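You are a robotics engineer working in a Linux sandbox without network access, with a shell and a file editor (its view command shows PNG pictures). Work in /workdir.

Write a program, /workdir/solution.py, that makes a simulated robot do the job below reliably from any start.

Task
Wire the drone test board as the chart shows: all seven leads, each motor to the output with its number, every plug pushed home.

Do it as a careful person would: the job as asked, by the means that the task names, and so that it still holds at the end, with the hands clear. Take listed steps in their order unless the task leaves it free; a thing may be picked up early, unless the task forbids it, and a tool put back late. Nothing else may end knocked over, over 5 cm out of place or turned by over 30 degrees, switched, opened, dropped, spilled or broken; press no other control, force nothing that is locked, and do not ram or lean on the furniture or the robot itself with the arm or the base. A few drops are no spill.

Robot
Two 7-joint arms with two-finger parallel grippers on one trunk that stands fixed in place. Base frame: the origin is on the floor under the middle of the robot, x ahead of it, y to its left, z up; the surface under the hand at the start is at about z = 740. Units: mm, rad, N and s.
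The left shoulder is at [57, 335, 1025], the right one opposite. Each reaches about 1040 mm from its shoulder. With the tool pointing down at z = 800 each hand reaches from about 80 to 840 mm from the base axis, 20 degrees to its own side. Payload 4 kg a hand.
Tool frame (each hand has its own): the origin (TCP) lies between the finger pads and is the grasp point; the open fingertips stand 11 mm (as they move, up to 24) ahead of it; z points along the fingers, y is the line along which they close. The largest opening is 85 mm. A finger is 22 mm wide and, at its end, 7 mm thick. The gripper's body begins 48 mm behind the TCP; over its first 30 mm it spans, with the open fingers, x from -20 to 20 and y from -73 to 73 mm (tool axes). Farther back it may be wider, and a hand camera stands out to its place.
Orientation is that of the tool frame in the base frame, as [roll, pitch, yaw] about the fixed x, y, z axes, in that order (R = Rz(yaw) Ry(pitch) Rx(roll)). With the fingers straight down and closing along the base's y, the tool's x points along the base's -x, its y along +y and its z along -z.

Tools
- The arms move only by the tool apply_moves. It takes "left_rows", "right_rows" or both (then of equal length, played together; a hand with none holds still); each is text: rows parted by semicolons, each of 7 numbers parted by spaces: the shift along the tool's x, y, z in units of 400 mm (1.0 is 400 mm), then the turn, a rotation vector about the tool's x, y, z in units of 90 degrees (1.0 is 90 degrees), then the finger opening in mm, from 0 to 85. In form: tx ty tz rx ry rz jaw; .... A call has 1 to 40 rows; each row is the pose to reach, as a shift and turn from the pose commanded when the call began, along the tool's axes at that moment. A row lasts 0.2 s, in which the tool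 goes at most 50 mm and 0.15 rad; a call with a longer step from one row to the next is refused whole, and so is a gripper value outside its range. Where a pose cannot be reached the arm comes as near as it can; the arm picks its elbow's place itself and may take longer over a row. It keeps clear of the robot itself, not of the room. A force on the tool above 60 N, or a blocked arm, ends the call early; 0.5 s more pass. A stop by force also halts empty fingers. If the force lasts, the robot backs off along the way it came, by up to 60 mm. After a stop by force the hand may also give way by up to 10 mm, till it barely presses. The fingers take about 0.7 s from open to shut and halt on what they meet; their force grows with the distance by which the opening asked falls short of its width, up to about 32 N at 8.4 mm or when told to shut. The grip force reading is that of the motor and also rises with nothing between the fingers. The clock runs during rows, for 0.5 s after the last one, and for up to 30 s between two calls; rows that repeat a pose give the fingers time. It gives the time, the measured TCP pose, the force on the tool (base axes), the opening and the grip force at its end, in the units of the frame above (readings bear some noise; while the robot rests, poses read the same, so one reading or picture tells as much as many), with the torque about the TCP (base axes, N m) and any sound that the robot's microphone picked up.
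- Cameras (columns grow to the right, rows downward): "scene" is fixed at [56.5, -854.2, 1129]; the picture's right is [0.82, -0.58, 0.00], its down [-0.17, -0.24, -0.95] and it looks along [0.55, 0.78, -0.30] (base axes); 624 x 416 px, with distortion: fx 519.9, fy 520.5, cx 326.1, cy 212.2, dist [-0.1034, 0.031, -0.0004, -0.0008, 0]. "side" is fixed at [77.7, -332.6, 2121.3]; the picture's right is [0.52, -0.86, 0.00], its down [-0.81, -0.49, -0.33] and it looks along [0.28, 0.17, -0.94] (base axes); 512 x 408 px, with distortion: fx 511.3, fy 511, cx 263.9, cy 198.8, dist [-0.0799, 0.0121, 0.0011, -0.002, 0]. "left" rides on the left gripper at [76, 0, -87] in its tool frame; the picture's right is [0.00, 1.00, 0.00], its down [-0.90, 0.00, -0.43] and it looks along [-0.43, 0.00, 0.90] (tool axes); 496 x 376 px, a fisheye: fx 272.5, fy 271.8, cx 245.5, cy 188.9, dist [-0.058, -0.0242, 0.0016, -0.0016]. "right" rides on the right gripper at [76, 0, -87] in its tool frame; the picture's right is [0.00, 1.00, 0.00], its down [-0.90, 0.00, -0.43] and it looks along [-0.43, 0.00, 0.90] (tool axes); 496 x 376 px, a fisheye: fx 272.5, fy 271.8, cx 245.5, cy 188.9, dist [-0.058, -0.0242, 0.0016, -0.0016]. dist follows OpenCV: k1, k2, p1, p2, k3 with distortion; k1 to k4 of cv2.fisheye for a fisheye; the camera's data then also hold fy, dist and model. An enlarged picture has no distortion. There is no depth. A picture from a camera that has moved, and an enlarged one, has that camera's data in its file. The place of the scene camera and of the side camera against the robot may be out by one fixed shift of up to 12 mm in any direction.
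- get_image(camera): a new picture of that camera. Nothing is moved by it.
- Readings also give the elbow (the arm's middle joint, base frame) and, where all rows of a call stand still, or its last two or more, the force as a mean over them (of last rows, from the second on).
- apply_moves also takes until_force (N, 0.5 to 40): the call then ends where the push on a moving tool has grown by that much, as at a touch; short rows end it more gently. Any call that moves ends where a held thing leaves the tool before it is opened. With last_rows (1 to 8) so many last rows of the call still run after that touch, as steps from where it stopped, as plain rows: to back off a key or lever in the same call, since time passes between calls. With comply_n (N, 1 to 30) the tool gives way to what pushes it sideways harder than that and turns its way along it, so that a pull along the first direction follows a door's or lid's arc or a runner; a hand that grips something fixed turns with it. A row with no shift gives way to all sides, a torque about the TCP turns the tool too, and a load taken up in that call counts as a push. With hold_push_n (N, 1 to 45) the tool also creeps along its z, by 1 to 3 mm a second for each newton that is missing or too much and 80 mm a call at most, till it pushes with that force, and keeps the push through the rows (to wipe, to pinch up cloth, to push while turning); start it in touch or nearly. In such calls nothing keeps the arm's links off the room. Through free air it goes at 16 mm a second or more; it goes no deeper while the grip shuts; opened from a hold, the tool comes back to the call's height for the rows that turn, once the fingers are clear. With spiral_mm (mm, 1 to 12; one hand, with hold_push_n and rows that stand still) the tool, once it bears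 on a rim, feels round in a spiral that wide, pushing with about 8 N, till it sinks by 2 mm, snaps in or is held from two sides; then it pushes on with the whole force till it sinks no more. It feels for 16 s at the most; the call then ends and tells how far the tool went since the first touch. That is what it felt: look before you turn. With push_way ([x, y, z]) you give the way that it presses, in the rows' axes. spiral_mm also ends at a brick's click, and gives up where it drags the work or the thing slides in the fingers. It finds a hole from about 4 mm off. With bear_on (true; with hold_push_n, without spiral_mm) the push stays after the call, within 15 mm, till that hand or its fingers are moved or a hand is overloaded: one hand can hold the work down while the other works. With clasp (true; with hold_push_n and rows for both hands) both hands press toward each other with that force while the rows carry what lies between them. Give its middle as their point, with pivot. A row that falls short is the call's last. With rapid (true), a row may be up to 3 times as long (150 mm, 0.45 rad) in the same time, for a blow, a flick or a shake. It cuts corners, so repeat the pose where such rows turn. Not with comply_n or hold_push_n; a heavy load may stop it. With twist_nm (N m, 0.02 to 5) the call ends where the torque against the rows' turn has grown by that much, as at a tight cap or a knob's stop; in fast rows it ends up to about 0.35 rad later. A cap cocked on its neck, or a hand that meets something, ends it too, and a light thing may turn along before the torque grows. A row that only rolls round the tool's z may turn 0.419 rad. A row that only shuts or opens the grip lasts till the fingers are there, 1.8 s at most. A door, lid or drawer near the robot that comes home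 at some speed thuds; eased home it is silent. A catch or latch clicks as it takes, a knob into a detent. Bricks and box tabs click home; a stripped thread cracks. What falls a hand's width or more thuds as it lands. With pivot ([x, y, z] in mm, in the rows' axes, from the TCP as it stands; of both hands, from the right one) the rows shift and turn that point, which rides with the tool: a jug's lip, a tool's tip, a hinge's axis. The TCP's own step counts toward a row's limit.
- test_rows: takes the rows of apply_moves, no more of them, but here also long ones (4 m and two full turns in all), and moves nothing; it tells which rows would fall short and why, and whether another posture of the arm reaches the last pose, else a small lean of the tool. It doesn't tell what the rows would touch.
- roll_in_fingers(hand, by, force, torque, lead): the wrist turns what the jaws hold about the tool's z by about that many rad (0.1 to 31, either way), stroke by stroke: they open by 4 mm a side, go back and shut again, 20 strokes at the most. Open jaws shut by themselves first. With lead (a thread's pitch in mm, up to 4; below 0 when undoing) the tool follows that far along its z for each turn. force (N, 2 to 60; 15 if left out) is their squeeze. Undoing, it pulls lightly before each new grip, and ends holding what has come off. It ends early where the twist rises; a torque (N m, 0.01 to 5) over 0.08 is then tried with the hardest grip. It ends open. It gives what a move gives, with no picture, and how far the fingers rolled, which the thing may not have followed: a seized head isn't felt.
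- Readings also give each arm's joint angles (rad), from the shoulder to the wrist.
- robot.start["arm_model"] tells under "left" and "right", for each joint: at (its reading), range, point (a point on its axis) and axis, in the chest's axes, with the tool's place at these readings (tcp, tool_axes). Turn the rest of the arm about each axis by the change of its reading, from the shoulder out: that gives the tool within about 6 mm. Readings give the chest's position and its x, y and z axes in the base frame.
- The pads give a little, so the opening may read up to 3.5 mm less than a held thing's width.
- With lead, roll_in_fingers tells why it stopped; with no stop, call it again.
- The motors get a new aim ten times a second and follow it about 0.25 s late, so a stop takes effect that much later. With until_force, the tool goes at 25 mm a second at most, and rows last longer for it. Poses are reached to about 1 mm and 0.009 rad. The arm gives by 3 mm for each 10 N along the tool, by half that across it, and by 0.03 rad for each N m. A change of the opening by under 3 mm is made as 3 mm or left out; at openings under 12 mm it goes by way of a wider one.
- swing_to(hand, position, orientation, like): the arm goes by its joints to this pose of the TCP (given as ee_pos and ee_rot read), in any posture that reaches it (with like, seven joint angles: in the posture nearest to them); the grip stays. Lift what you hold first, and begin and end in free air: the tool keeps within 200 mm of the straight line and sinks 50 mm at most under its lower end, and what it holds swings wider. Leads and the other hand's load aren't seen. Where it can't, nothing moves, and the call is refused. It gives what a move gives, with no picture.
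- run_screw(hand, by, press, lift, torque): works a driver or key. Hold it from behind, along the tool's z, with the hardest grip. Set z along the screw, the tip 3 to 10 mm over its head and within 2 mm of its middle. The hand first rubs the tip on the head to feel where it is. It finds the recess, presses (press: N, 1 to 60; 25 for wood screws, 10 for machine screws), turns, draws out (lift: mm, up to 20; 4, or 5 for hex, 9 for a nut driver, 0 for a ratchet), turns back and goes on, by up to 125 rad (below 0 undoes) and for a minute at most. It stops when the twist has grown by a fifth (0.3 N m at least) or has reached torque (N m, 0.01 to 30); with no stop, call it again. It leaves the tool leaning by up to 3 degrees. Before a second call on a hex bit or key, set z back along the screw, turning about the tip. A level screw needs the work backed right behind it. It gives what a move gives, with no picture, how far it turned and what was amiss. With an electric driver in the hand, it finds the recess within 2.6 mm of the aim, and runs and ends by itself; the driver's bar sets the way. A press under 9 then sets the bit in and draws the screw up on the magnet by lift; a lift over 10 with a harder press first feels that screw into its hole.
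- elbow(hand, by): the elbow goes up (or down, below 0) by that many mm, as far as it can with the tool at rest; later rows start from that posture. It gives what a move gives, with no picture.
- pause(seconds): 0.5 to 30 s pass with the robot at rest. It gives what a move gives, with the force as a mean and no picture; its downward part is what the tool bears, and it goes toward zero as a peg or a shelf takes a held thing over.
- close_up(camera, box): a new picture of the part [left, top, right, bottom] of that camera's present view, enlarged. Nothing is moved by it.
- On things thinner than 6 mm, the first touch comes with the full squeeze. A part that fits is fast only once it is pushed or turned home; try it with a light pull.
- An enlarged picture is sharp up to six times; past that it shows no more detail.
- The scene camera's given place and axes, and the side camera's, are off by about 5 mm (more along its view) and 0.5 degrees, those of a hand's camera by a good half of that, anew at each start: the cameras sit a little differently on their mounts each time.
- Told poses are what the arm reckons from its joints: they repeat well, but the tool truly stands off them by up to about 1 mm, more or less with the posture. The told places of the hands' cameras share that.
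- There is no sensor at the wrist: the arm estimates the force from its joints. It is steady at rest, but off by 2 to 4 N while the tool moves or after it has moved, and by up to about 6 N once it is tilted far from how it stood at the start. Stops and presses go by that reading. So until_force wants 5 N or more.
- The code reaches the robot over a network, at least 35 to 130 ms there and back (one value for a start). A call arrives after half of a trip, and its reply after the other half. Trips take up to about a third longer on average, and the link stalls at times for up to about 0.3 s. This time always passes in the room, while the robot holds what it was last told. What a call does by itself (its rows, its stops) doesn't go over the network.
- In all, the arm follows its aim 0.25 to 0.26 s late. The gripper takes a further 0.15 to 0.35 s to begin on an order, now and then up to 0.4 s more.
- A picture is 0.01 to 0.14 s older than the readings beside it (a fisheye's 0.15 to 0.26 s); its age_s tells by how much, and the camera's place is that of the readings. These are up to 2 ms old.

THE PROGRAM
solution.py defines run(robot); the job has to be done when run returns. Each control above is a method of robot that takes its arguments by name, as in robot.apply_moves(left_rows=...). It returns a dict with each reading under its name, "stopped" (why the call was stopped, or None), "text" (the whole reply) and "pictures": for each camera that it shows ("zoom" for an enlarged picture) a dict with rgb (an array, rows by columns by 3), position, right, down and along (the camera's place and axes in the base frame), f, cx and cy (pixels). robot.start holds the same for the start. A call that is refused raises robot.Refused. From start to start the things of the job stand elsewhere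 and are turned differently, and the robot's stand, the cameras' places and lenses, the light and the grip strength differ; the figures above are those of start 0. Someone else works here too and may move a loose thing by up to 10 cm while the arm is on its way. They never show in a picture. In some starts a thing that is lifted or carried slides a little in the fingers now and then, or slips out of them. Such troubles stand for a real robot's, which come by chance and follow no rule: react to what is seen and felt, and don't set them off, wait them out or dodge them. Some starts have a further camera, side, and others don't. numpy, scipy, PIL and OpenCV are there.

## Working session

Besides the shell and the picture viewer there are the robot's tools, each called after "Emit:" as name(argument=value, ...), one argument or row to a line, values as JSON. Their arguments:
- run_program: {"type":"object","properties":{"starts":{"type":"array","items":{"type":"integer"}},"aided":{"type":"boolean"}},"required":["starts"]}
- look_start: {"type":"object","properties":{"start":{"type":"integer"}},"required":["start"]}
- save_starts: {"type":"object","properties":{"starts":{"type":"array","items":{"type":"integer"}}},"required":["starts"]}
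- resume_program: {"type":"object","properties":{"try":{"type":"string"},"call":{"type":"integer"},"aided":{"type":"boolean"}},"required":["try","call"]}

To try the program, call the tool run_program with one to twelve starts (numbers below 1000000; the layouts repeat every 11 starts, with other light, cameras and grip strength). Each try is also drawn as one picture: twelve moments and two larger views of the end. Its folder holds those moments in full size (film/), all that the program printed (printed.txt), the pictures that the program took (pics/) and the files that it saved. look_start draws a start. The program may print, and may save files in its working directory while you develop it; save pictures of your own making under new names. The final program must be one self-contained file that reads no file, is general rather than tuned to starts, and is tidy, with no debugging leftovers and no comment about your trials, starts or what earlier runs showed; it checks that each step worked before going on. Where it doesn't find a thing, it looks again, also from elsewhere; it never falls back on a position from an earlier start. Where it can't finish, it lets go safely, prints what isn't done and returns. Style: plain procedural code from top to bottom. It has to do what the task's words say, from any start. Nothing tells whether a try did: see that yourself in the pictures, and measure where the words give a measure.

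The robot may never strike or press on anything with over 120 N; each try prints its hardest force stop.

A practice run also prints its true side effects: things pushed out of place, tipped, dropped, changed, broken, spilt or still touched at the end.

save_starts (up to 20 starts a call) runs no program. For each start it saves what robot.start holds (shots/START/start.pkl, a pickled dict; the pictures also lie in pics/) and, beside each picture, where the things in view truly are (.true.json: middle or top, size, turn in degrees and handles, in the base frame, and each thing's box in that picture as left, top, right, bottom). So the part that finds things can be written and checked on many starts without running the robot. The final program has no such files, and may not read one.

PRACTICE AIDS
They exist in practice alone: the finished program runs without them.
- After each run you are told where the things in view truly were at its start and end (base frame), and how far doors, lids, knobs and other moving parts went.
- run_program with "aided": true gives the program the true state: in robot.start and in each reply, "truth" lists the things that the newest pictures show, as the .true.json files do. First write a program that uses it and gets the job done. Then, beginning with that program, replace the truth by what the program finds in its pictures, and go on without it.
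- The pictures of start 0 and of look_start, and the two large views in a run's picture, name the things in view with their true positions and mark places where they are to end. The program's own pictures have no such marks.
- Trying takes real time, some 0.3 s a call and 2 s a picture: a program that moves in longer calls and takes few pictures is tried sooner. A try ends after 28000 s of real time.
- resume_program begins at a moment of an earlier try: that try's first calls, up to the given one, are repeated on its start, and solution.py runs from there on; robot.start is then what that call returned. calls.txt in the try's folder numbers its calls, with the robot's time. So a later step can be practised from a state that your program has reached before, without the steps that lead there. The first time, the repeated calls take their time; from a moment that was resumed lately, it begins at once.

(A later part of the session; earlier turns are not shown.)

```bash
cd /workdir && ls && wc -l src/*.py && cat build.sh && cat src/a_geom.py src/b_plug.py
```

```text
build.sh
dev
pics
runs
shots
solution.py
src
start0
v
  133 src/a_geom.py
  236 src/b_plug.py
   95 src/c_board.py
  209 src/d_robot.py
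  521 src/e_task.py
   46 src/z_debug.py
 1240 total
#!/bin/sh
cd /workdir; cat src/[a-e]_*.py "$@" src/z_debug.py > solution.py; python3 -c "import ast;ast.parse(open('/workdir/solution.py').read())"
"""Wires the drone test board: seven leads, each taken up with two hands and pushed home."""
import time
from types import SimpleNamespace

import cv2
import numpy as np
from scipy.ndimage import gaussian_filter1d, maximum_filter
from scipy.optimize import least_squares
from scipy.spatial.transform import Rotation

# ---------------------------------------------------------------- geometry

X, Y, Z = np.eye(3)
DOWN = np.diag([-1.0, 1.0, -1.0])


def unit(v):
    return v / np.maximum(np.linalg.norm(v, axis=-1, keepdims=True), 1e-9)


def turn(axis, degrees):
    return Rotation.from_rotvec(unit(np.asarray(axis, float)) * np.radians(degrees)).as_matrix()


def rotvec(matrix):
    return Rotation.from_matrix(matrix).as_rotvec()


def frame(place, axes=np.eye(3)):
    pose = np.eye(4)
    pose[:3, :3], pose[:3, 3] = axes, place
    return pose


def inverse(pose):
    return frame(-pose[:3, :3].T @ pose[:3, 3], pose[:3, :3].T)


def carry(pose, points):
    return np.asarray(points, float) @ pose[:3, :3].T + pose[:3, 3]


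def nudge(six):
    """The small pose given by a shift in mm and a rotation vector in degrees."""
    return frame(six[:3], Rotation.from_rotvec(np.radians(six[3:6])).as_matrix())


def shifted(pose, shift):
    return frame(pose[:3, 3] + shift, pose[:3, :3])


def apart(a, b):
    """Distance in mm and angle in degrees between two poses."""
    return (np.linalg.norm(a[:3, 3] - b[:3, 3]),
            np.degrees(np.linalg.norm(rotvec(a[:3, :3].T @ b[:3, :3]))))


def heading(v):
    return np.degrees(np.arctan2(v[1], v[0]))


def wrap(degrees):
    return (degrees + 180) % 360 - 180


# ---------------------------------------------------------------- pictures

def project(view, points, pose=None):
    """Pixels at which a view shows points of the base frame."""
    v = carry(inverse(view["pose"] if pose is None else pose), points)
    if view["dist"] is None:
        flat = v[..., :2] / np.maximum(v[..., 2:], 1.0)
    else:
        r = np.maximum(np.linalg.norm(v[..., :2], axis=-1, keepdims=True), 1e-9)
        angle = np.minimum(np.arctan2(r, v[..., 2:]), 1.5)
        bent = angle * (1 + sum(k * angle ** (2 * i + 2) for i, k in enumerate(view["dist"])))
        flat = v[..., :2] / r * bent
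    return flat * view["focal"] + view["middle"]


def as_view(picture, mount):
    told = frame(picture["position"], np.c_[picture["right"], picture["down"], picture["along"]])
    told[:3, :3] = Rotation.from_matrix(told[:3, :3]).as_matrix()
    return {"rgb": picture["rgb"].astype(np.float32), "told": told, "pose": told @ mount,
            "focal": np.array([picture["f"], picture.get("fy", picture["f"])]),
            "middle": np.array([picture["cx"], picture["cy"]]) - 0.5,
            "dist": picture["dist"] if picture.get("model") == "fisheye" else None}


def sample(image, pixels):
    pixels = pixels.astype(np.float32)
    return cv2.remap(image, pixels[..., 0], pixels[..., 1], cv2.INTER_LINEAR, borderMode=cv2.BORDER_REPLICATE)


def in_picture(view, pixels, margin=0):
    size = np.array(view["rgb"].shape[1::-1])
    return np.all((pixels >= margin) & (pixels <= size - 1 - margin), axis=-1)


def find_edges(view, pixels, normals, reach):
    """The strongest colour step near each pixel along its normal: its place and its strength."""
    step = max(0.5, reach / 16)
    along = np.arange(-reach - 3 * step, reach + 3.1 * step, step)
    lines = pixels[:, None] + along[:, None] * normals[:, None]
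    aside = (normals[:, ::-1] * [1, -1])[:, None] * max(1.0, step)
    profile = sum(sample(view["rgb"], lines + k * aside) for k in (-1, 0, 1)) / 3
    slope = np.linalg.norm(gaussian_filter1d(profile, 1.5, axis=1, order=1), axis=2)
    peaks = (slope[:, 1:-1] >= slope[:, :-2]) & (slope[:, 1:-1] > slope[:, 2:]) & (abs(along[1:-1]) <= reach)
    merit = peaks * np.sqrt(slope[:, 1:-1]) * np.exp(-0.8 * (along[1:-1] / reach) ** 2)
    best, rows = merit.argmax(axis=1) + 1, np.arange(len(pixels))
    before, top, after = (slope[rows, best + k] for k in (-1, 0, 1))
    offset = along[best] + step * 0.5 * (before - after) / np.minimum(before - 2 * top + after, -1e-6)
    strength = top * 4 * peaks[rows, best - 1] * in_picture(view, pixels, reach + 2)
    return pixels + np.clip(offset, -reach, reach)[:, None] * normals, strength


def edge_marks(view, points, tangents, reach):
    """For points on an outline: the edges found in the picture, their normals and weights."""
    pixels = project(view, points)
    way = unit(project(view, points + 0.2 * tangents) - pixels)
    normals = way[:, ::-1] * [1, -1]
    found, strength = find_edges(view, pixels, normals, reach)
    return found, normals, np.clip((strength - 6) / 20, 0, 1)


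def fit_to_edges(gaps, weights, values, spread, soft):
    """Values, held to zero by their spreads, that make the gaps to the edges small; wide gaps count little."""
    slopes = np.stack([gaps(values + step) - gaps(values - step) for step in 0.01 * np.eye(len(values))], axis=1) / 0.02
    idle = gaps(values) - slopes @ values
    for _ in range(12):
        pulls = slopes.T * weights / (1 + ((idle + slopes @ values) / soft) ** 2) / 0.25 ** 2
        values = np.linalg.solve(pulls @ slopes + np.diag(1 / spread ** 2), -pulls @ idle)
    return values

# ---------------------------------------------------------------- plugs
# A plug's frame lies in the middle of its body's front face: z along the pins, y along its width
# (toward the red band), x through its thickness. A seated plug has the axes DOWN.

PLUGS = {
    "red": {"body": (11.0, 21.0, 28.0), "round": 1.5, "nose": 9.7, "cable": 4.6, "colours": ("yellow", "red")},
    "black": {"body": (11.0, 13.0, 28.0), "round": 2.5, "nose": 9.5, "cable": 3.6, "colours": ("black", "black")},
    "white": {"body": (10.0, 17.0, 28.0), "round": 1.5, "nose": 9.0, "cable": 4.0, "colours": ("white", "white")},
    "blue": {"body": (11.9, 14.85, 25.9), "round": 1.5, "nose": 13.5, "cable": 4.6, "colours": ("blue", "blue")},
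}


def rod(y, *rings):
    """Corner points of a round part, from (z, radius) pairs."""
    a = np.arange(20) * np.pi / 10
    return np.vstack([np.c_[r * np.cos(a), y + r * np.sin(a), z + 0 * a] for z, r in rings])


def block(*rings):
    """Corner points of an angular part, from (z, thickness, width) triples."""
    return np.array([(i * t / 2, j * w / 2, z) for z, t, w in rings for i in (-1, 1) for j in (-1, 1)])


def rounded(thick, wide, long, radius):
    corners = block((-radius, thick - 2 * radius, wide - 2 * radius),
                    (radius - long, thick - 2 * radius, wide - 2 * radius))
    ways = unit(np.array([(i, j, k) for i in range(3) for j in range(3) for k in range(3)][1:], float))
    return np.vstack([c + radius * ways * np.sign(c + [0, 0, long / 2]) for c in corners])


def plug_parts(kind, cable=8.0):
    """The convex parts of a plug with a piece of its cable, as (name, corner points)."""
    plug = PLUGS[kind]
    long, nose, r = plug["body"][2], plug["nose"], plug["cable"] / 2
    noses = {
        "red": [rod(5.5, (0, 2.5), (nose - 2, 2.5), (nose, 1.4)), rod(-5.5, (0, 1.9), (nose - 2, 1.9), (nose, 1.0))],
        "black": [rod(0, (0, 2.75), (nose - 2, 2.75), (nose, 1.4))],
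        "white": [block((0, 4.3, 12.1), (nose - 1.7, 4.3, 12.1), (nose, 2.4, 10.2))],
        "blue": [block((0, 7.9, 11.8), (nose - 2.3, 7.9, 11.8), (nose, 4.4, 9.4))],
    }[kind]
    return [("body", rounded(*plug["body"], plug["round"])), *(("nose", n) for n in noses),
            ("sleeve", rod(0, (-long, 4.3), (-long - 7.4, 3.2))),
            ("cable", rod(0, (-long - 7.4, r), (-long - 7.4 - cable, r)))]


def silhouettes(view, parts, pose):
    """The parts as a view shows them, the farthest first: name, outline in the plug and in pixels."""
    eye = carry(inverse(pose), view["pose"][:3, 3])
    shown = []
    for name, corners in sorted(parts, key=lambda part: tuple(
            -abs(eye[i] - np.clip(eye[i], part[1][:, i].min(), part[1][:, i].max())) for i in (2, 1))):
        pixels = project(view, carry(pose, corners)).astype(np.float32)
        hull = cv2.convexHull(pixels, returnPoints=False)[:, 0]
        shown.append((name, corners[hull], pixels[hull]))
    return shown


def plug_outline(view, kind, pose, held=False):
    """Points, in the plug's frame, along its visible outlines, and their tangents; of a held plug,
    not those beside the finger pads."""
    shown = silhouettes(view, plug_parts(kind), pose)
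    points, tangents = [], []
    for i, (name, corners, _) in enumerate(shown):
        if name == "cable":
            continue
        sides = np.roll(corners, -1, axis=0) - corners
        ends = np.r_[0, np.cumsum(np.linalg.norm(sides, axis=1))]
        places = np.arange(0.35, ends[-1], 0.7)
        side = np.searchsorted(ends, places) - 1
        ways = unit(sides[side])
        along = corners[side] + ways * (places - ends[side])[:, None]
        for point, way, pixel in zip(along, ways, project(view, carry(pose, along))):
            if held and name == "body" and point[2] < -6 and abs(point[1]) > PLUGS[kind]["body"][1] / 2 - 1.5:
                continue
            if all(cv2.pointPolygonTest(cover, tuple(pixel), True) < -2 for _, _, cover in shown[i + 1:]):
                points.append(point)
                tangents.append(way)
    return np.array(points), np.array(tangents)


def ramp(values, low, high):
    return np.clip((values - low) / (high - low), 0, 1)


def tints(rgb):
    """Red against blue, green against both, and brightness, all as logarithms."""
    red, green, blue = np.moveaxis(np.log(rgb + 12), -1, 0)
    return np.stack([red - blue, green - (red + blue) / 2, (red + green + blue) / 3], axis=-1)


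def table_tints(rgb):
    """The tints of the light blue table top in a picture, or None if it hardly shows."""
    t = tints(rgb[::3, ::3]).reshape(-1, 3)
    t = t[(t[:, 0] < -0.09) & (t[:, 0] > -0.8) & (abs(t[:, 1]) < 0.13) & (t[:, 2] > 4.3)]
    if len(t) < 0.04 * rgb[::3, ::3, 0].size:
        return None
    return np.median(t[t[:, 2] >= np.percentile(t[:, 2], 40)], axis=0)


def colour_maps(rgb, table):
    """How much each pixel looks like each colour, from 0 to 1."""
    table = np.array([-0.3, 0.03, 5.2]) if table is None else table
    warm, green, bright = np.moveaxis(tints(rgb) - table, -1, 0)
    grey = max(-table[0], 0.16)
    neutral = ramp(warm / grey, 0.3, 0.7) * ramp(warm - grey, 0.45, 0.3)
    return {
        "yellow": ramp(warm - grey, 0.25, 0.55) * ramp(green, 0.02, 0.1),
        "red": ramp(warm - grey, 0.2, 0.5) * ramp(green, -0.05, -0.15),
        "blue": ramp(warm, -0.2, -0.45) * ramp(green, 0.12, 0.04),
        "black": np.maximum(ramp(bright, -0.7, -1.0) * ramp(abs(warm - 0.8 * grey), 0.5, 0.3),
                            ramp(bright, -0.25, -0.5) * neutral),
        "white": ramp(bright, -0.9, -0.6) * neutral,
        "table": ramp(warm / grey, 0.7, 0.3) * ramp(warm, -0.45, -0.25) * ramp(bright, -1.0, -0.7),
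    }


def search_plug(view, kind, poses, normal, radius, scale, cable=12.0, count=1):
    """Slides a plug, in each of some poses, over the plane through them: the best (score, pose) pairs."""
    eye, centre = view["pose"][:3, 3], middle(poses[0])
    normal = unit(normal) * np.sign(normal @ (centre - eye))
    first = unit(np.cross(normal, Y if abs(normal[1]) < 0.7 else X))
    axes = np.c_[first, np.cross(normal, first), normal]
    local = axes.T @ (centre - eye)
    flat = {"pose": frame(eye, axes), "focal": scale * local[2], "middle": -scale * local[:2], "dist": None}
    parts = plug_parts(kind, cable)
    shapes = [silhouettes(flat, parts, pose) for pose in poses]
    half = int(max(abs(pixels).max() for shape in shapes for _, _, pixels in shape) + 5 * scale)
    span = half + int(radius * scale)
    steps = np.arange(-span, span + 1) / scale
    pixels = project(view, centre + steps[None, :, None] * axes[:, 0] + steps[:, None, None] * axes[:, 1])
    maps = colour_maps(sample(view["rgb"], pixels), table_tints(view["rgb"]))
    body_map, cable_map = ((maps[c] * in_picture(view, pixels)).astype(np.float32) for c in PLUGS[kind]["colours"])
    if kind == "red":
        body_map = np.maximum(body_map, 0.5 * cable_map)
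    rim_map = np.float32(np.maximum(body_map, 0.5 * (1 - maps["table"])))
    scores = []
    for shape in shapes:
        label = np.zeros((2 * half + 1, 2 * half + 1), np.uint8)
        for name, _, outline in shape:
            cv2.fillConvexPoly(label, np.round((outline + half) * 16).astype(np.int32),
                               {"body": 1, "cable": 2, "sleeve": 3 if kind == "red" else 1, "nose": 3}[name], shift=4)
        gap = cv2.distanceTransform((label == 0).astype(np.uint8), cv2.DIST_L2, 3) / scale
        around = (gap > 1.5 / scale) & (gap < 5)
        by_cord = cv2.dilate((label == 2).astype(np.uint8), np.ones((int(9 * scale),) * 2)) > 0
        body, rim, cord, cord_rim = (
            cv2.matchTemplate(colour, np.float32(mask / max(mask.sum(), 1)), cv2.TM_CCORR) for colour, mask in
            ((body_map, label == 1), (rim_map, around), (cable_map, label == 2), (cable_map, around & by_cord)))
        scores.append(body ** 2 * (1 - rim) ** 2 * (0.55 + 0.45 * (cord - cord_rim)))
    best, which = np.max(scores, axis=0), np.argmax(scores, axis=0)
    rows, columns = np.nonzero(best == maximum_filter(best, int(15 * scale)))
    found = []
    for i in np.argsort(-best[rows, columns])[:count]:
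        shift = axes[:, :2] @ (np.array([columns[i], rows[i]]) - (span - half)) / scale
        found.append((float(best[rows[i], columns[i]]), shifted(poses[which[rows[i], columns[i]]], shift)))
    return found


def fit_plug(views, kind, start, expected, spread, reaches=(2.0, 1.5, 1.0, 0.6, 0.4), held=False):
    """Lays a plug's outline onto the edges in some views. `spread` tells how far, along and about its own
    axes, it may be from `expected`. Gives the pose and the share of the outline that met an edge."""
    centre = frame([0, 0, -14])
    scales = [view["focal"][0] / np.linalg.norm(middle(start) - view["pose"][:3, 3]) for view in views]
    offset = inverse(expected @ centre) @ start @ centre
    values = np.r_[offset[:3, 3], np.degrees(rotvec(offset[:3, :3])), np.zeros(2 * len(views))]
    spread = np.r_[spread, np.full(2 * len(views), 0.25 if len(views) > 1 else 0.02)]

    def pose_of(values):
        return expected @ centre @ nudge(values) @ inverse(centre)

    def gaps(values):
        pose = pose_of(values)
        return np.concatenate([np.sum(((project(view, carry(pose, points)) - found) / scale + drift) * normals, axis=1)
                               for view, scale, drift, (points, found, normals, _) in
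                               zip(views, scales, values[6:].reshape(-1, 2), marks)])

    for reach in reaches:
        pose, marks = pose_of(values), []
        for view, scale, drift in zip(views, scales, values[6:].reshape(-1, 2)):
            points, tangents = plug_outline(view, kind, pose, held)
            marks.append((points, *edge_marks(dict(view, middle=view["middle"] + drift * scale), carry(pose, points),
                                              tangents @ pose[:3, :3].T, max(2.0, reach * scale))))
        weights = np.concatenate([mark[3] for mark in marks])
        values = fit_to_edges(gaps, weights, values, spread, reach / 4)
    return pose_of(values), float(np.mean((abs(gaps(values)) < 0.22) * np.minimum(2 * weights, 1)))


def search_held(view, kind, expected):
    """The pose near an expected one, slid between the pads, whose outline lies best on edges."""
    points, tangents = plug_outline(view, kind, expected, held=True)
    scale = view["focal"][0] / np.linalg.norm(middle(expected) - view["pose"][:3, 3])
    soft = cv2.GaussianBlur(16 * np.sqrt(view["rgb"]), (0, 0), 0.35 * scale)
    way = unit(project(view, carry(expected, points + 0.2 * tangents)) - project(view, carry(expected, points)))
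    shifts = np.mgrid[0:1, -2.4:2.5:0.3, -13:13.1:0.3].reshape(3, -1).T
    pixels = project(view, carry(expected, points + shifts[:, None]))
    across, down = (sample(cv2.Sobel(soft, cv2.CV_32F, dx, 1 - dx) * scale / 8, pixels) for dx in (1, 0))
    over = np.sum((across * way[:, 1:] - down * way[:, :1]) ** 2, axis=2)
    along = np.sum((across * way[:, :1] + down * way[:, 1:]) ** 2, axis=2)
    scores = np.mean(np.tanh(np.sqrt(np.maximum(over - 2 * along, 0)) / 40), axis=1) - 0.006 * abs(shifts[:, 2])
    return expected @ frame(shifts[scores.argmax()])


def crossing(views, points):
    """Where the rays from some views through a point each come closest to one another."""
    eyes = [view["pose"][:3, 3] for view in views]
    across = [np.eye(3) - np.outer(unit(point - eye), unit(point - eye)) for eye, point in zip(eyes, points)]
    return np.linalg.solve(sum(across), sum(a @ eye for a, eye in zip(across, eyes)))


def spun(plug, degrees):
    """The same plug, turned about the upright through its middle."""
    return plug_at(middle(plug), turn(Z, degrees) @ plug[:3, :3])


def middle(plug):
    return carry(plug, [0, 0, -14])


def plug_at(place, axes):
    """The pose of a plug with these axes and the middle of its body at this place."""
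    return frame(place, axes) @ frame([0, 0, 14])


def lying(kind, place, level, degrees, on_edge=False):
    """A plug that lies on a level, flat or on its narrow side, with its pins toward a heading."""
    axes = turn(Z, degrees) @ np.c_[Z, -Y, X] @ turn(Z, 90 * on_edge)
    return plug_at([place[0], place[1], level + PLUGS[kind]["body"][int(on_edge)] / 2], axes)


def band_side(view, plug):
    """Above 0 where a red lead's plug shows its band on the plug's +y side, below 0 on the other."""
    face = 5.5 * np.sign(carry(inverse(plug), view["pose"][:3, 3])[0])
    along, across = np.meshgrid(np.linspace(-10, -3.5, 6), np.linspace(7, 9.5, 4))
    green = [np.median(tints(sample(view["rgb"], project(view, carry(
        plug, np.dstack([0 * along + face, side * across, along])))))[..., 1]) for side in (1, -1)]
    return green[1] - green[0]
```

```bash
cd /workdir && cat src/c_board.py src/d_robot.py src/z_debug.py
```

```text
# ---------------------------------------------------------------- the board
# The board's frame lies in the middle of the plane of its sockets, x away from the robot.

SOCKETS = {
    "MOTOR 1": ("red", 54, -128), "OUT 1": ("red", 54, -56), "OUT 3": ("red", 54, 56), "MOTOR 3": ("red", 54, 128),
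    "OUT 4": ("red", 10, -56), "OUT 2": ("red", 10, 56), "MOTOR 4": ("red", -54, -128), "MOTOR 2": ("red", -54, 128),
    "hub 12 V": ("black", 32, 0), "computer 12 V": ("black", -52, 0),
    "CAMERA": ("white", 2, -128), "USB": ("white", -52, -46),
    "SCANNER": ("blue", 2, 128), "LAN": ("blue", -52, 46),
}
# The chart's connections, those far from the robot first so that no plug stands in a later one's way.
CHART = [("OUT 1", "MOTOR 1"), ("OUT 3", "MOTOR 3"), ("hub 12 V", "computer 12 V"),
         ("OUT 4", "MOTOR 4"), ("OUT 2", "MOTOR 2"), ("CAMERA", "USB"), ("SCANNER", "LAN")]
SOCKET_HEIGHT = 36.0
BOARD_HALF = np.array([82.0, 192.0])


def socket_pose(board, name):
    """The pose of a plug that is home in this socket."""
    return board @ frame([*SOCKETS[name][1:], 0], DOWN)


def rectangle(half_x, low_y, high_y):
    corners = np.array([(-half_x, low_y, 0), (half_x, low_y, 0), (half_x, high_y, 0), (-half_x, high_y, 0)])
    sides = np.roll(corners, -1, axis=0) - corners
    return [(c + share * s, unit(s)) for c, s in zip(corners, sides) for share in np.linspace(0.15, 0.85, 7)]


def circle(y, radius):
    return [(np.array([radius * np.cos(a), y + radius * np.sin(a), 0]), np.array([-np.sin(a), np.cos(a), 0]))
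            for a in np.arange(16) * np.pi / 8]


def socket_outlines(names):
    """Points and tangents, in the board's frame, of the outlines that these sockets show."""
    shapes = {"red": rectangle(7.1, -12.1, 18.1) + circle(5.5, 2.95) + circle(-5.5, 2.23), "black": circle(0, 3.12) * 2,
              "white": rectangle(2.78, -6.57, 6.57), "blue": rectangle(4.45, -6.45, 6.45)}
    pairs = [(point + [*SOCKETS[name][1:], 0], way) for name in names for point, way in shapes[SOCKETS[name][0]]]
    return np.array([p for p, _ in pairs]), np.array([w for _, w in pairs])


def search_board(view, level):
    """The board's rough pose, from the pattern of its eight yellow and red sockets, or None."""
    xs, ys = np.arange(330, 900, 1.0), np.arange(-450, 450, 1.0)
    pixels = project(view, np.dstack([*np.meshgrid(xs, ys, indexing="ij"), np.full((len(xs), len(ys)), level)]))
    maps = colour_maps(sample(view["rgb"], pixels), table_tints(view["rgb"]))
    marks = np.float32(np.maximum(maps["yellow"], maps["red"]) * in_picture(view, pixels))
    marks = cv2.morphologyEx(marks, cv2.MORPH_CLOSE, np.ones((8, 8)))
    blobs = np.clip(cv2.blur(marks, (31, 15)) - cv2.blur(marks, (45, 29)), 0, 1)
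    pattern = np.array([(x, y + 3, 0) for kind, x, y in SOCKETS.values() if kind == "red"], float)
    best = (0.25, None)
    for degrees in np.arange(-25, 25.1, 1):
        cells = np.round(pattern @ turn(Z, degrees).T).astype(int)
        votes = np.mean([np.roll(blobs, -cell[:2], axis=(0, 1)) for cell in cells], axis=0)
        i, j = np.unravel_index(votes.argmax(), votes.shape)
        if votes[i, j] > best[0]:
            best = (votes[i, j], frame([xs[i], ys[j], level], turn(Z, degrees)))
    return best[1]


def board_in_view(view, board, names, spread, reaches):
    """Lays socket outlines onto a view's edges: the board's pose as that view tells it, and the share that fits."""
    points, tangents = socket_outlines(names)
    centre = frame(points.mean(axis=0))
    scale = view["focal"][0] / np.linalg.norm(carry(board, points[0]) - view["pose"][:3, 3])

    def pose_of(six):
        return board @ centre @ nudge(six) @ inverse(centre)

    def gaps(six):
        return np.sum((project(view, carry(pose_of(six), points)) - found) * normals, axis=1) / scale

    six, warm = np.zeros(6), dict(view, rgb=np.repeat(view["rgb"][..., :1] - view["rgb"][..., 2:], 3, axis=2))
    for reach in reaches:
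        pose = pose_of(six)
        found, normals, weights = edge_marks(view if reach < 2 else warm, carry(pose, points),
                                             tangents @ pose[:3, :3].T, max(1.5, reach * scale))
        six = fit_to_edges(gaps, weights, six, spread, reach / 3)
    return pose_of(six), float(np.mean((abs(gaps(six)) < max(0.25, 0.7 / scale)) * np.minimum(2 * weights, 1)))


def solve_mounts(sights, board):
    """The board's pose and each hand camera's true seat, from (hand, told camera pose, board as seen) triples."""
    def misfit(values):
        guess = board @ nudge(np.r_[values[:3], 0, 0, values[3]])
        gaps = [values[4:] / np.tile([2.5] * 3 + [0.3] * 3, 2)]
        for hand, told, seen in sights:
            seat = nudge(values[4:10] if hand == "left" else values[10:])
            gap = inverse(guess) @ told @ seat @ inverse(told) @ seen
            gaps.append(np.r_[gap[:3, 3] / 0.5, np.degrees(rotvec(gap[:3, :3])) / 0.15])
        return np.concatenate(gaps)

    values = least_squares(misfit, np.zeros(16), loss="soft_l1", f_scale=2).x
    return board @ nudge(np.r_[values[:3], 0, 0, values[3]]), {"left": nudge(values[4:10]), "right": nudge(values[10:])}

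# ---------------------------------------------------------------- the robot

HANDS = ("left", "right")
SIDE = {"left": 1, "right": -1}
OTHER = {"left": "right", "right": "left"}
ELBOW_OUT = [-0.72, 1.0, -1.75, 1.8, -2.1, -1.6, -1.05]
WRIST_TO_TCP = 309.5
ARM_REACH = 715.0


class Trouble(Exception):
    """A step did not work out."""


def read(rig, reading):
    """Keeps the newest reading, and the sounds that came with it."""
    rig.reading = reading
    rig.sounds += " ".join(line for line in reading["text"].splitlines() if line.startswith("heard"))


def tool(rig, hand):
    return frame(rig.reading[hand + "_ee_pos"], Rotation.from_euler("xyz", rig.reading[hand + "_ee_rot"]).as_matrix())


def force(rig, hand):
    return np.array(rig.reading[hand + "_force"])


def opening(rig, hand):
    return rig.reading[hand + "_gripper_width"]


def joints(rig, hand):
    return rig.reading[hand + "_joint angles"]


def shoulder(hand):
    return np.array([60.0, SIDE[hand] * 335, 1025])


def rest_pose(hand):
    return frame([505, SIDE[hand] * 310, 965], DOWN)


def within_reach(hand, pose):
    """The pose, drawn in toward the shoulder if the arm would have to stretch out fully for it."""
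    arm = carry(pose, [0, 0, -WRIST_TO_TCP]) - shoulder(hand)
    excess = np.linalg.norm(arm[:2]) - np.sqrt(max(ARM_REACH ** 2 - arm[2] ** 2, 0))
    return shifted(pose, -max(excess, 0) * unit(arm * [1, 1, 0]))


def between(a, b, share):
    spin = Rotation.from_rotvec(share * rotvec(a[:3, :3].T @ b[:3, :3])).as_matrix()
    return frame(a[:3, 3] + share * (b[:3, 3] - a[:3, 3]), a[:3, :3] @ spin)


def play(rig, starts, paths, **options):
    """One call that takes each hand through its poses, counted from its pose in `starts`."""
    rows = {}
    for hand, poses in paths.items():
        steps = [inverse(starts[hand]) @ pose for pose in poses]
        rows[hand + "_rows"] = "; ".join(" ".join(
            f"{v:.6f}" for v in (*step[:3, 3] / 400, *rotvec(step[:3, :3]) / (np.pi / 2), rig.jaw[hand])) for step in steps)
    try:
        read(rig, rig.robot.apply_moves(**rows, **options))
    except rig.robot.Refused as refusal:
        raise Trouble(f"a move was refused: {refusal}")


def move(rig, goals, step=45.0, settle=1, ease=3, **options):
    """Takes hands together through their lists of poses, speeding up and slowing down over `ease` rows."""
    ways = {hand: [tool(rig, hand), *poses] for hand, poses in goals.items()}
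    legs = np.max([[max(mm / step, degrees / 8, 1e-3) for mm, degrees in map(apart, way, way[1:])]
                   for way in ways.values()], axis=0)
    marks = np.r_[0, np.cumsum(legs)]
    speeds = np.convolve(np.ones(int(np.ceil(marks[-1]))), np.ones(ease))
    places = np.interp(np.cumsum(speeds) / speeds.sum() * marks[-1], marks, np.arange(len(marks)))
    places = np.r_[places, [len(legs)] * settle]
    starts = np.minimum(places.astype(int), len(legs) - 1)
    poses = {hand: [way[0]] + [between(way[i], way[i + 1], place - i) for i, place in zip(starts, places)]
             for hand, way in ways.items()}
    first = 0
    while first < len(places):
        last = first + 1
        while last < min(len(places), first + 40) and all(apart(p[first], p[last + 1])[1] < 165 for p in poses.values()):
            last += 1
        play(rig, {hand: p[first] for hand, p in poses.items()},
             {hand: p[first + 1:last + 1] for hand, p in poses.items()}, **options)
        first = last
        if rig.reading["stopped"]:
            if options:
                return
            raise Trouble(rig.reading["stopped"])
    for hand, way in ways.items():
        mm, degrees = apart(tool(rig, hand), way[-1])
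        if not options and (mm > 8 or degrees > 5):
            raise Trouble(f"the {hand} hand ended {mm:.0f} mm and {degrees:.0f} degrees short of its goal")


def set_jaw(rig, hand, width):
    rig.jaw[hand] = width
    play(rig, {hand: np.eye(4)}, {hand: [np.eye(4)]})
    return opening(rig, hand)


def wait(rig, seconds):
    read(rig, rig.robot.pause(seconds=seconds))


def set_elbow(rig, hand, degrees=85.0):
    """Swings the elbow out to this angle from the upright, which keeps the wrist bent in all poses of the job."""
    along = unit(carry(tool(rig, hand), [0, 0, -WRIST_TO_TCP]) - shoulder(hand))
    up = unit(Z - along * along[2])
    elbow = (rig.reading[hand + "_elbow"] - shoulder(hand)) @ np.c_[up, SIDE[hand] * np.cross(up, along)]
    if abs(heading(elbow) - degrees) > 12:
        rise = up[2] * (np.linalg.norm(elbow) * np.cos(np.radians(degrees)) - elbow[0])
        try:
            read(rig, rig.robot.elbow(hand=hand, by=float(np.clip(rise, -300, 300))))
        except rig.robot.Refused:
            pass


def rolled(pose, degrees):
    """Two poses that lead through a roll of up to a full turn about the tool's own axis."""
    return [pose @ frame([0, 0, 0], turn(Z, share * degrees)) for share in (0.5, 1)]


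def unwind(rig, hand):
    """Rolls the wrist back toward the middle of its range, from where the shortest turn to any pose is free."""
    angle = np.degrees(joints(rig, hand)[6])
    excess = angle - np.clip(angle, -110, 70)
    if abs(excess) > 5:
        move(rig, {hand: rolled(tool(rig, hand), -SIDE[hand] * excess)}, settle=0)


def look(rig, hand, around=None, size=0.0):
    """A view from a hand's camera: the whole picture, or enlarged `size` mm to all sides of a point."""
    if around is None:
        return as_view(rig.robot.get_image(camera=hand)["pictures"][hand], rig.mount[hand])
    lens = rig.lens[hand]
    camera = tool(rig, hand) @ rig.seat[hand] @ rig.mount[hand]
    half = np.clip(size * lens["focal"][0] / np.linalg.norm(around - camera[:3, 3]), 42, 150)
    centre = np.clip(project(lens, around, camera), half, np.array(lens["rgb"].shape[1::-1]) - 1 - half)
    box = [int(v) for v in (*(centre - half), *(centre + half))]
    return as_view(rig.robot.close_up(camera=hand, box=box)["pictures"]["zoom"], rig.mount[hand])


def aimed_at(rig, hand, point, axes, distance):
    """The tool pose with these axes whose camera has a point a little above the middle of its picture."""
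    seat = rig.seat[hand]
    return frame(point - axes @ carry(seat, distance * unit(np.array([0, -0.15, 1]))), axes)


def take_posture(rig, hand):
    """Brings an empty arm to the posture, elbow out and wrist turned over, that reaches all poses of the job."""
    for x, y, z in ((450, 280, 950), (500, 330, 1000), (430, 350, 1040), (540, 300, 960), (470, 400, 980)):
        if joints(rig, hand)[5] < 0:
            return
        place = [x, SIDE[hand] * y, z]
        try:
            read(rig, rig.robot.swing_to(hand=hand, position=place, orientation=[np.pi, 0, np.pi], like=ELBOW_OUT))
        except rig.robot.Refused:
            move(rig, {hand: [frame(place, DOWN)]})
    if joints(rig, hand)[5] > 0:
        raise Trouble(f"the {hand} arm found no way to its working posture")


def withdraw(rig, hand):
    """Opens a hand a little, draws it back from whatever is between its fingers and takes it to its place of rest."""
    rig.grip[hand] = None
    if opening(rig, hand) < 34:
        set_jaw(rig, hand, 35)
    if apart(tool(rig, hand), rest_pose(hand))[0] > 10:
        back = within_reach(hand, tool(rig, hand) @ frame([0, 0, -60]))
        move(rig, {hand: [back, within_reach(hand, shifted(back, max(990 - back[2, 3], 0) * Z))]}, settle=0)
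    if joints(rig, hand)[5] > 0:
        take_posture(rig, hand)
    unwind(rig, hand)
    move(rig, {hand: [rest_pose(hand)]}, settle=0)


def measure_board(rig):
    """Finds the board, and from three views of it with each hand how the hands' cameras truly sit."""
    for hand, x, y in (("right", 520, -120), ("left", 520, 100), ("right", 600, -250), ("left", 600, 250)):
        move(rig, {hand: [frame([x, y, 1010], DOWN)]})
        board = search_board(look(rig, hand), rig.table + SOCKET_HEIGHT)
        if board is not None:
            break
        move(rig, {hand: [rest_pose(hand)]})
    else:
        raise Trouble("the board is not to be seen")
    sights = []
    for hand in (hand, OTHER[hand]):
        for axes in (turn(Z, -SIDE[hand] * 70) @ DOWN, turn(Z, SIDE[hand] * 25) @ DOWN, DOWN @ turn(Y, -LEAN)):
            move(rig, {hand: [aimed_at(rig, hand, board[:3, 3], axes, 230)]}, settle=3)
            view = look(rig, hand)
            rough = search_board(view, board[2, 3])
            if rough is not None:
                seen, share = board_in_view(view, rough, SOCKETS, np.array([8, 8, 8, 1, 1, 3]), (4, 3, 2, 1.2, 1))
                note(rig, "sight", share=share)
                if share > 0.55:
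                    sights.append((hand, view["told"], seen))
        move(rig, {hand: [rest_pose(hand)]})
    if len(sights) < 3:
        raise Trouble("the board's sockets are not to be made out")
    rig.board, rig.mount = solve_mounts(sights, board)
    rig.table = rig.board[2, 3] - SOCKET_HEIGHT
    note(rig, "board", board=rig.board, left=rig.mount["left"], right=rig.mount["right"])

# ======== development hooks
import pickle, traceback
np.set_printoptions(precision=2, suppress=True, linewidth=200)
LOG = open("log.txt", "w", buffering=1); NOTE = [0]; CALLS = [0]; TRUTH = [[]]
def log(*a): print(*a, file=LOG)
def fmt(v):
    if isinstance(v, np.ndarray) and v.shape == (4, 4): return str(np.round(np.r_[v[:3, 3], np.degrees(rotvec(v[:3, :3]))], 1))
    return str(np.round(v, 2)) if isinstance(v, (float, np.floating, np.ndarray)) else str(v)
def note(rig, what, view=None, kind=None, pose=None, **kw):
    s = "t=%.1f c=%d %s " % (rig.reading["t"], CALLS[0], what)
    if view is not None:
        NOTE[0] += 1; name = "n%03d_%s" % (NOTE[0], what); s = name[:4] + " " + s + str(kind) + " "
        im = view["rgb"].astype(np.uint8)
        pickle.dump(dict(view=dict(view, rgb=cv2.imencode(".png", im)[1]), kind=kind, pose=pose, kw=kw, board=rig.board, seat=rig.seat, table=getattr(rig, "table", 740)), open(name + ".pkl", "wb"))
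        if pose is not None and kind in PLUGS:
            s += "at %s axis %s yaw %.0f " % (np.round(middle(pose), 1), pose[:3, 2], heading(pose[:3, 1]) - 90)
            T = [t for t in TRUTH[0] if "plug" in t["name"] and np.linalg.norm(t["centre"] - middle(pose)) < 14]
            if T: s += "TRUE %s tilt %s/%.0f " % (np.round(carry(inverse(pose), T[0]["centre"]) + [0, 0, 13], 1), T[0].get("tilt"), np.degrees(np.arccos(abs(pose[2, 2]))))
    log(s + " ".join("%s=%s" % (k, fmt(v)) for k, v in kw.items()))
def dbg_swivel(r, h):
    R = Rotation.from_euler("xyz", r[h + "_ee_rot"]).as_matrix(); s = np.array([60, SIDE[h] * 335, 1025.]); n = unit(np.array(r[h + "_ee_pos"]) - 309.5 * R[:, 2] - s)
    up = unit(Z - n * n[2]); e = np.array(r[h + "_elbow"]) - s
    return np.degrees(np.arctan2(e @ np.cross(up, n) * SIDE[h], e @ up))
class Spy:
    def __init__(s, robot): s.robot = robot; s.start = robot.start; s.Refused = robot.Refused
    def __getattr__(s, name):
        def call(**kw):
            CALLS[0] += 1
            try: r = getattr(s.robot, name)(**kw)
            except s.Refused as e: log("  refused", name, e); raise
            if r.get("truth"): TRUTH[0] = r["truth"]
            if "left_ee_pos" in r:
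                hs = [h for h in HANDS if h + "_rows" in kw or kw.get("hand") == h]
                o = {k: v for k, v in kw.items() if "rows" not in k and k not in ("push_way", "like", "orientation")}
                log("  c%d t=%.1f %s %s" % (CALLS[0], r["t"], name[:5], o or ""), " | ".join("%s %s q=%s sw=%.0f F=%s w=%.1f" % (h[0], np.round(r[h + "_ee_pos"], 1), np.round(r[h + "_joint angles"][3:], 1), dbg_swivel(r, h), r[h + "_force"], r[h + "_gripper_width"]) for h in hs))
                for l in r["text"].split("\n"):
                    if l and not l.startswith(("t:", "left_", "right_", "chest", "left joints allow", "right joints allow", "truth")): log("     >>", l[:200])
            return r
        return call
real_run = run
def run(robot):
    t0 = time.time()
    try: real_run(Spy(robot))
    except Exception as e: log(traceback.format_exc()); print("FAILED", repr(e))
    log("real %.0f s" % (time.time() - t0))
```

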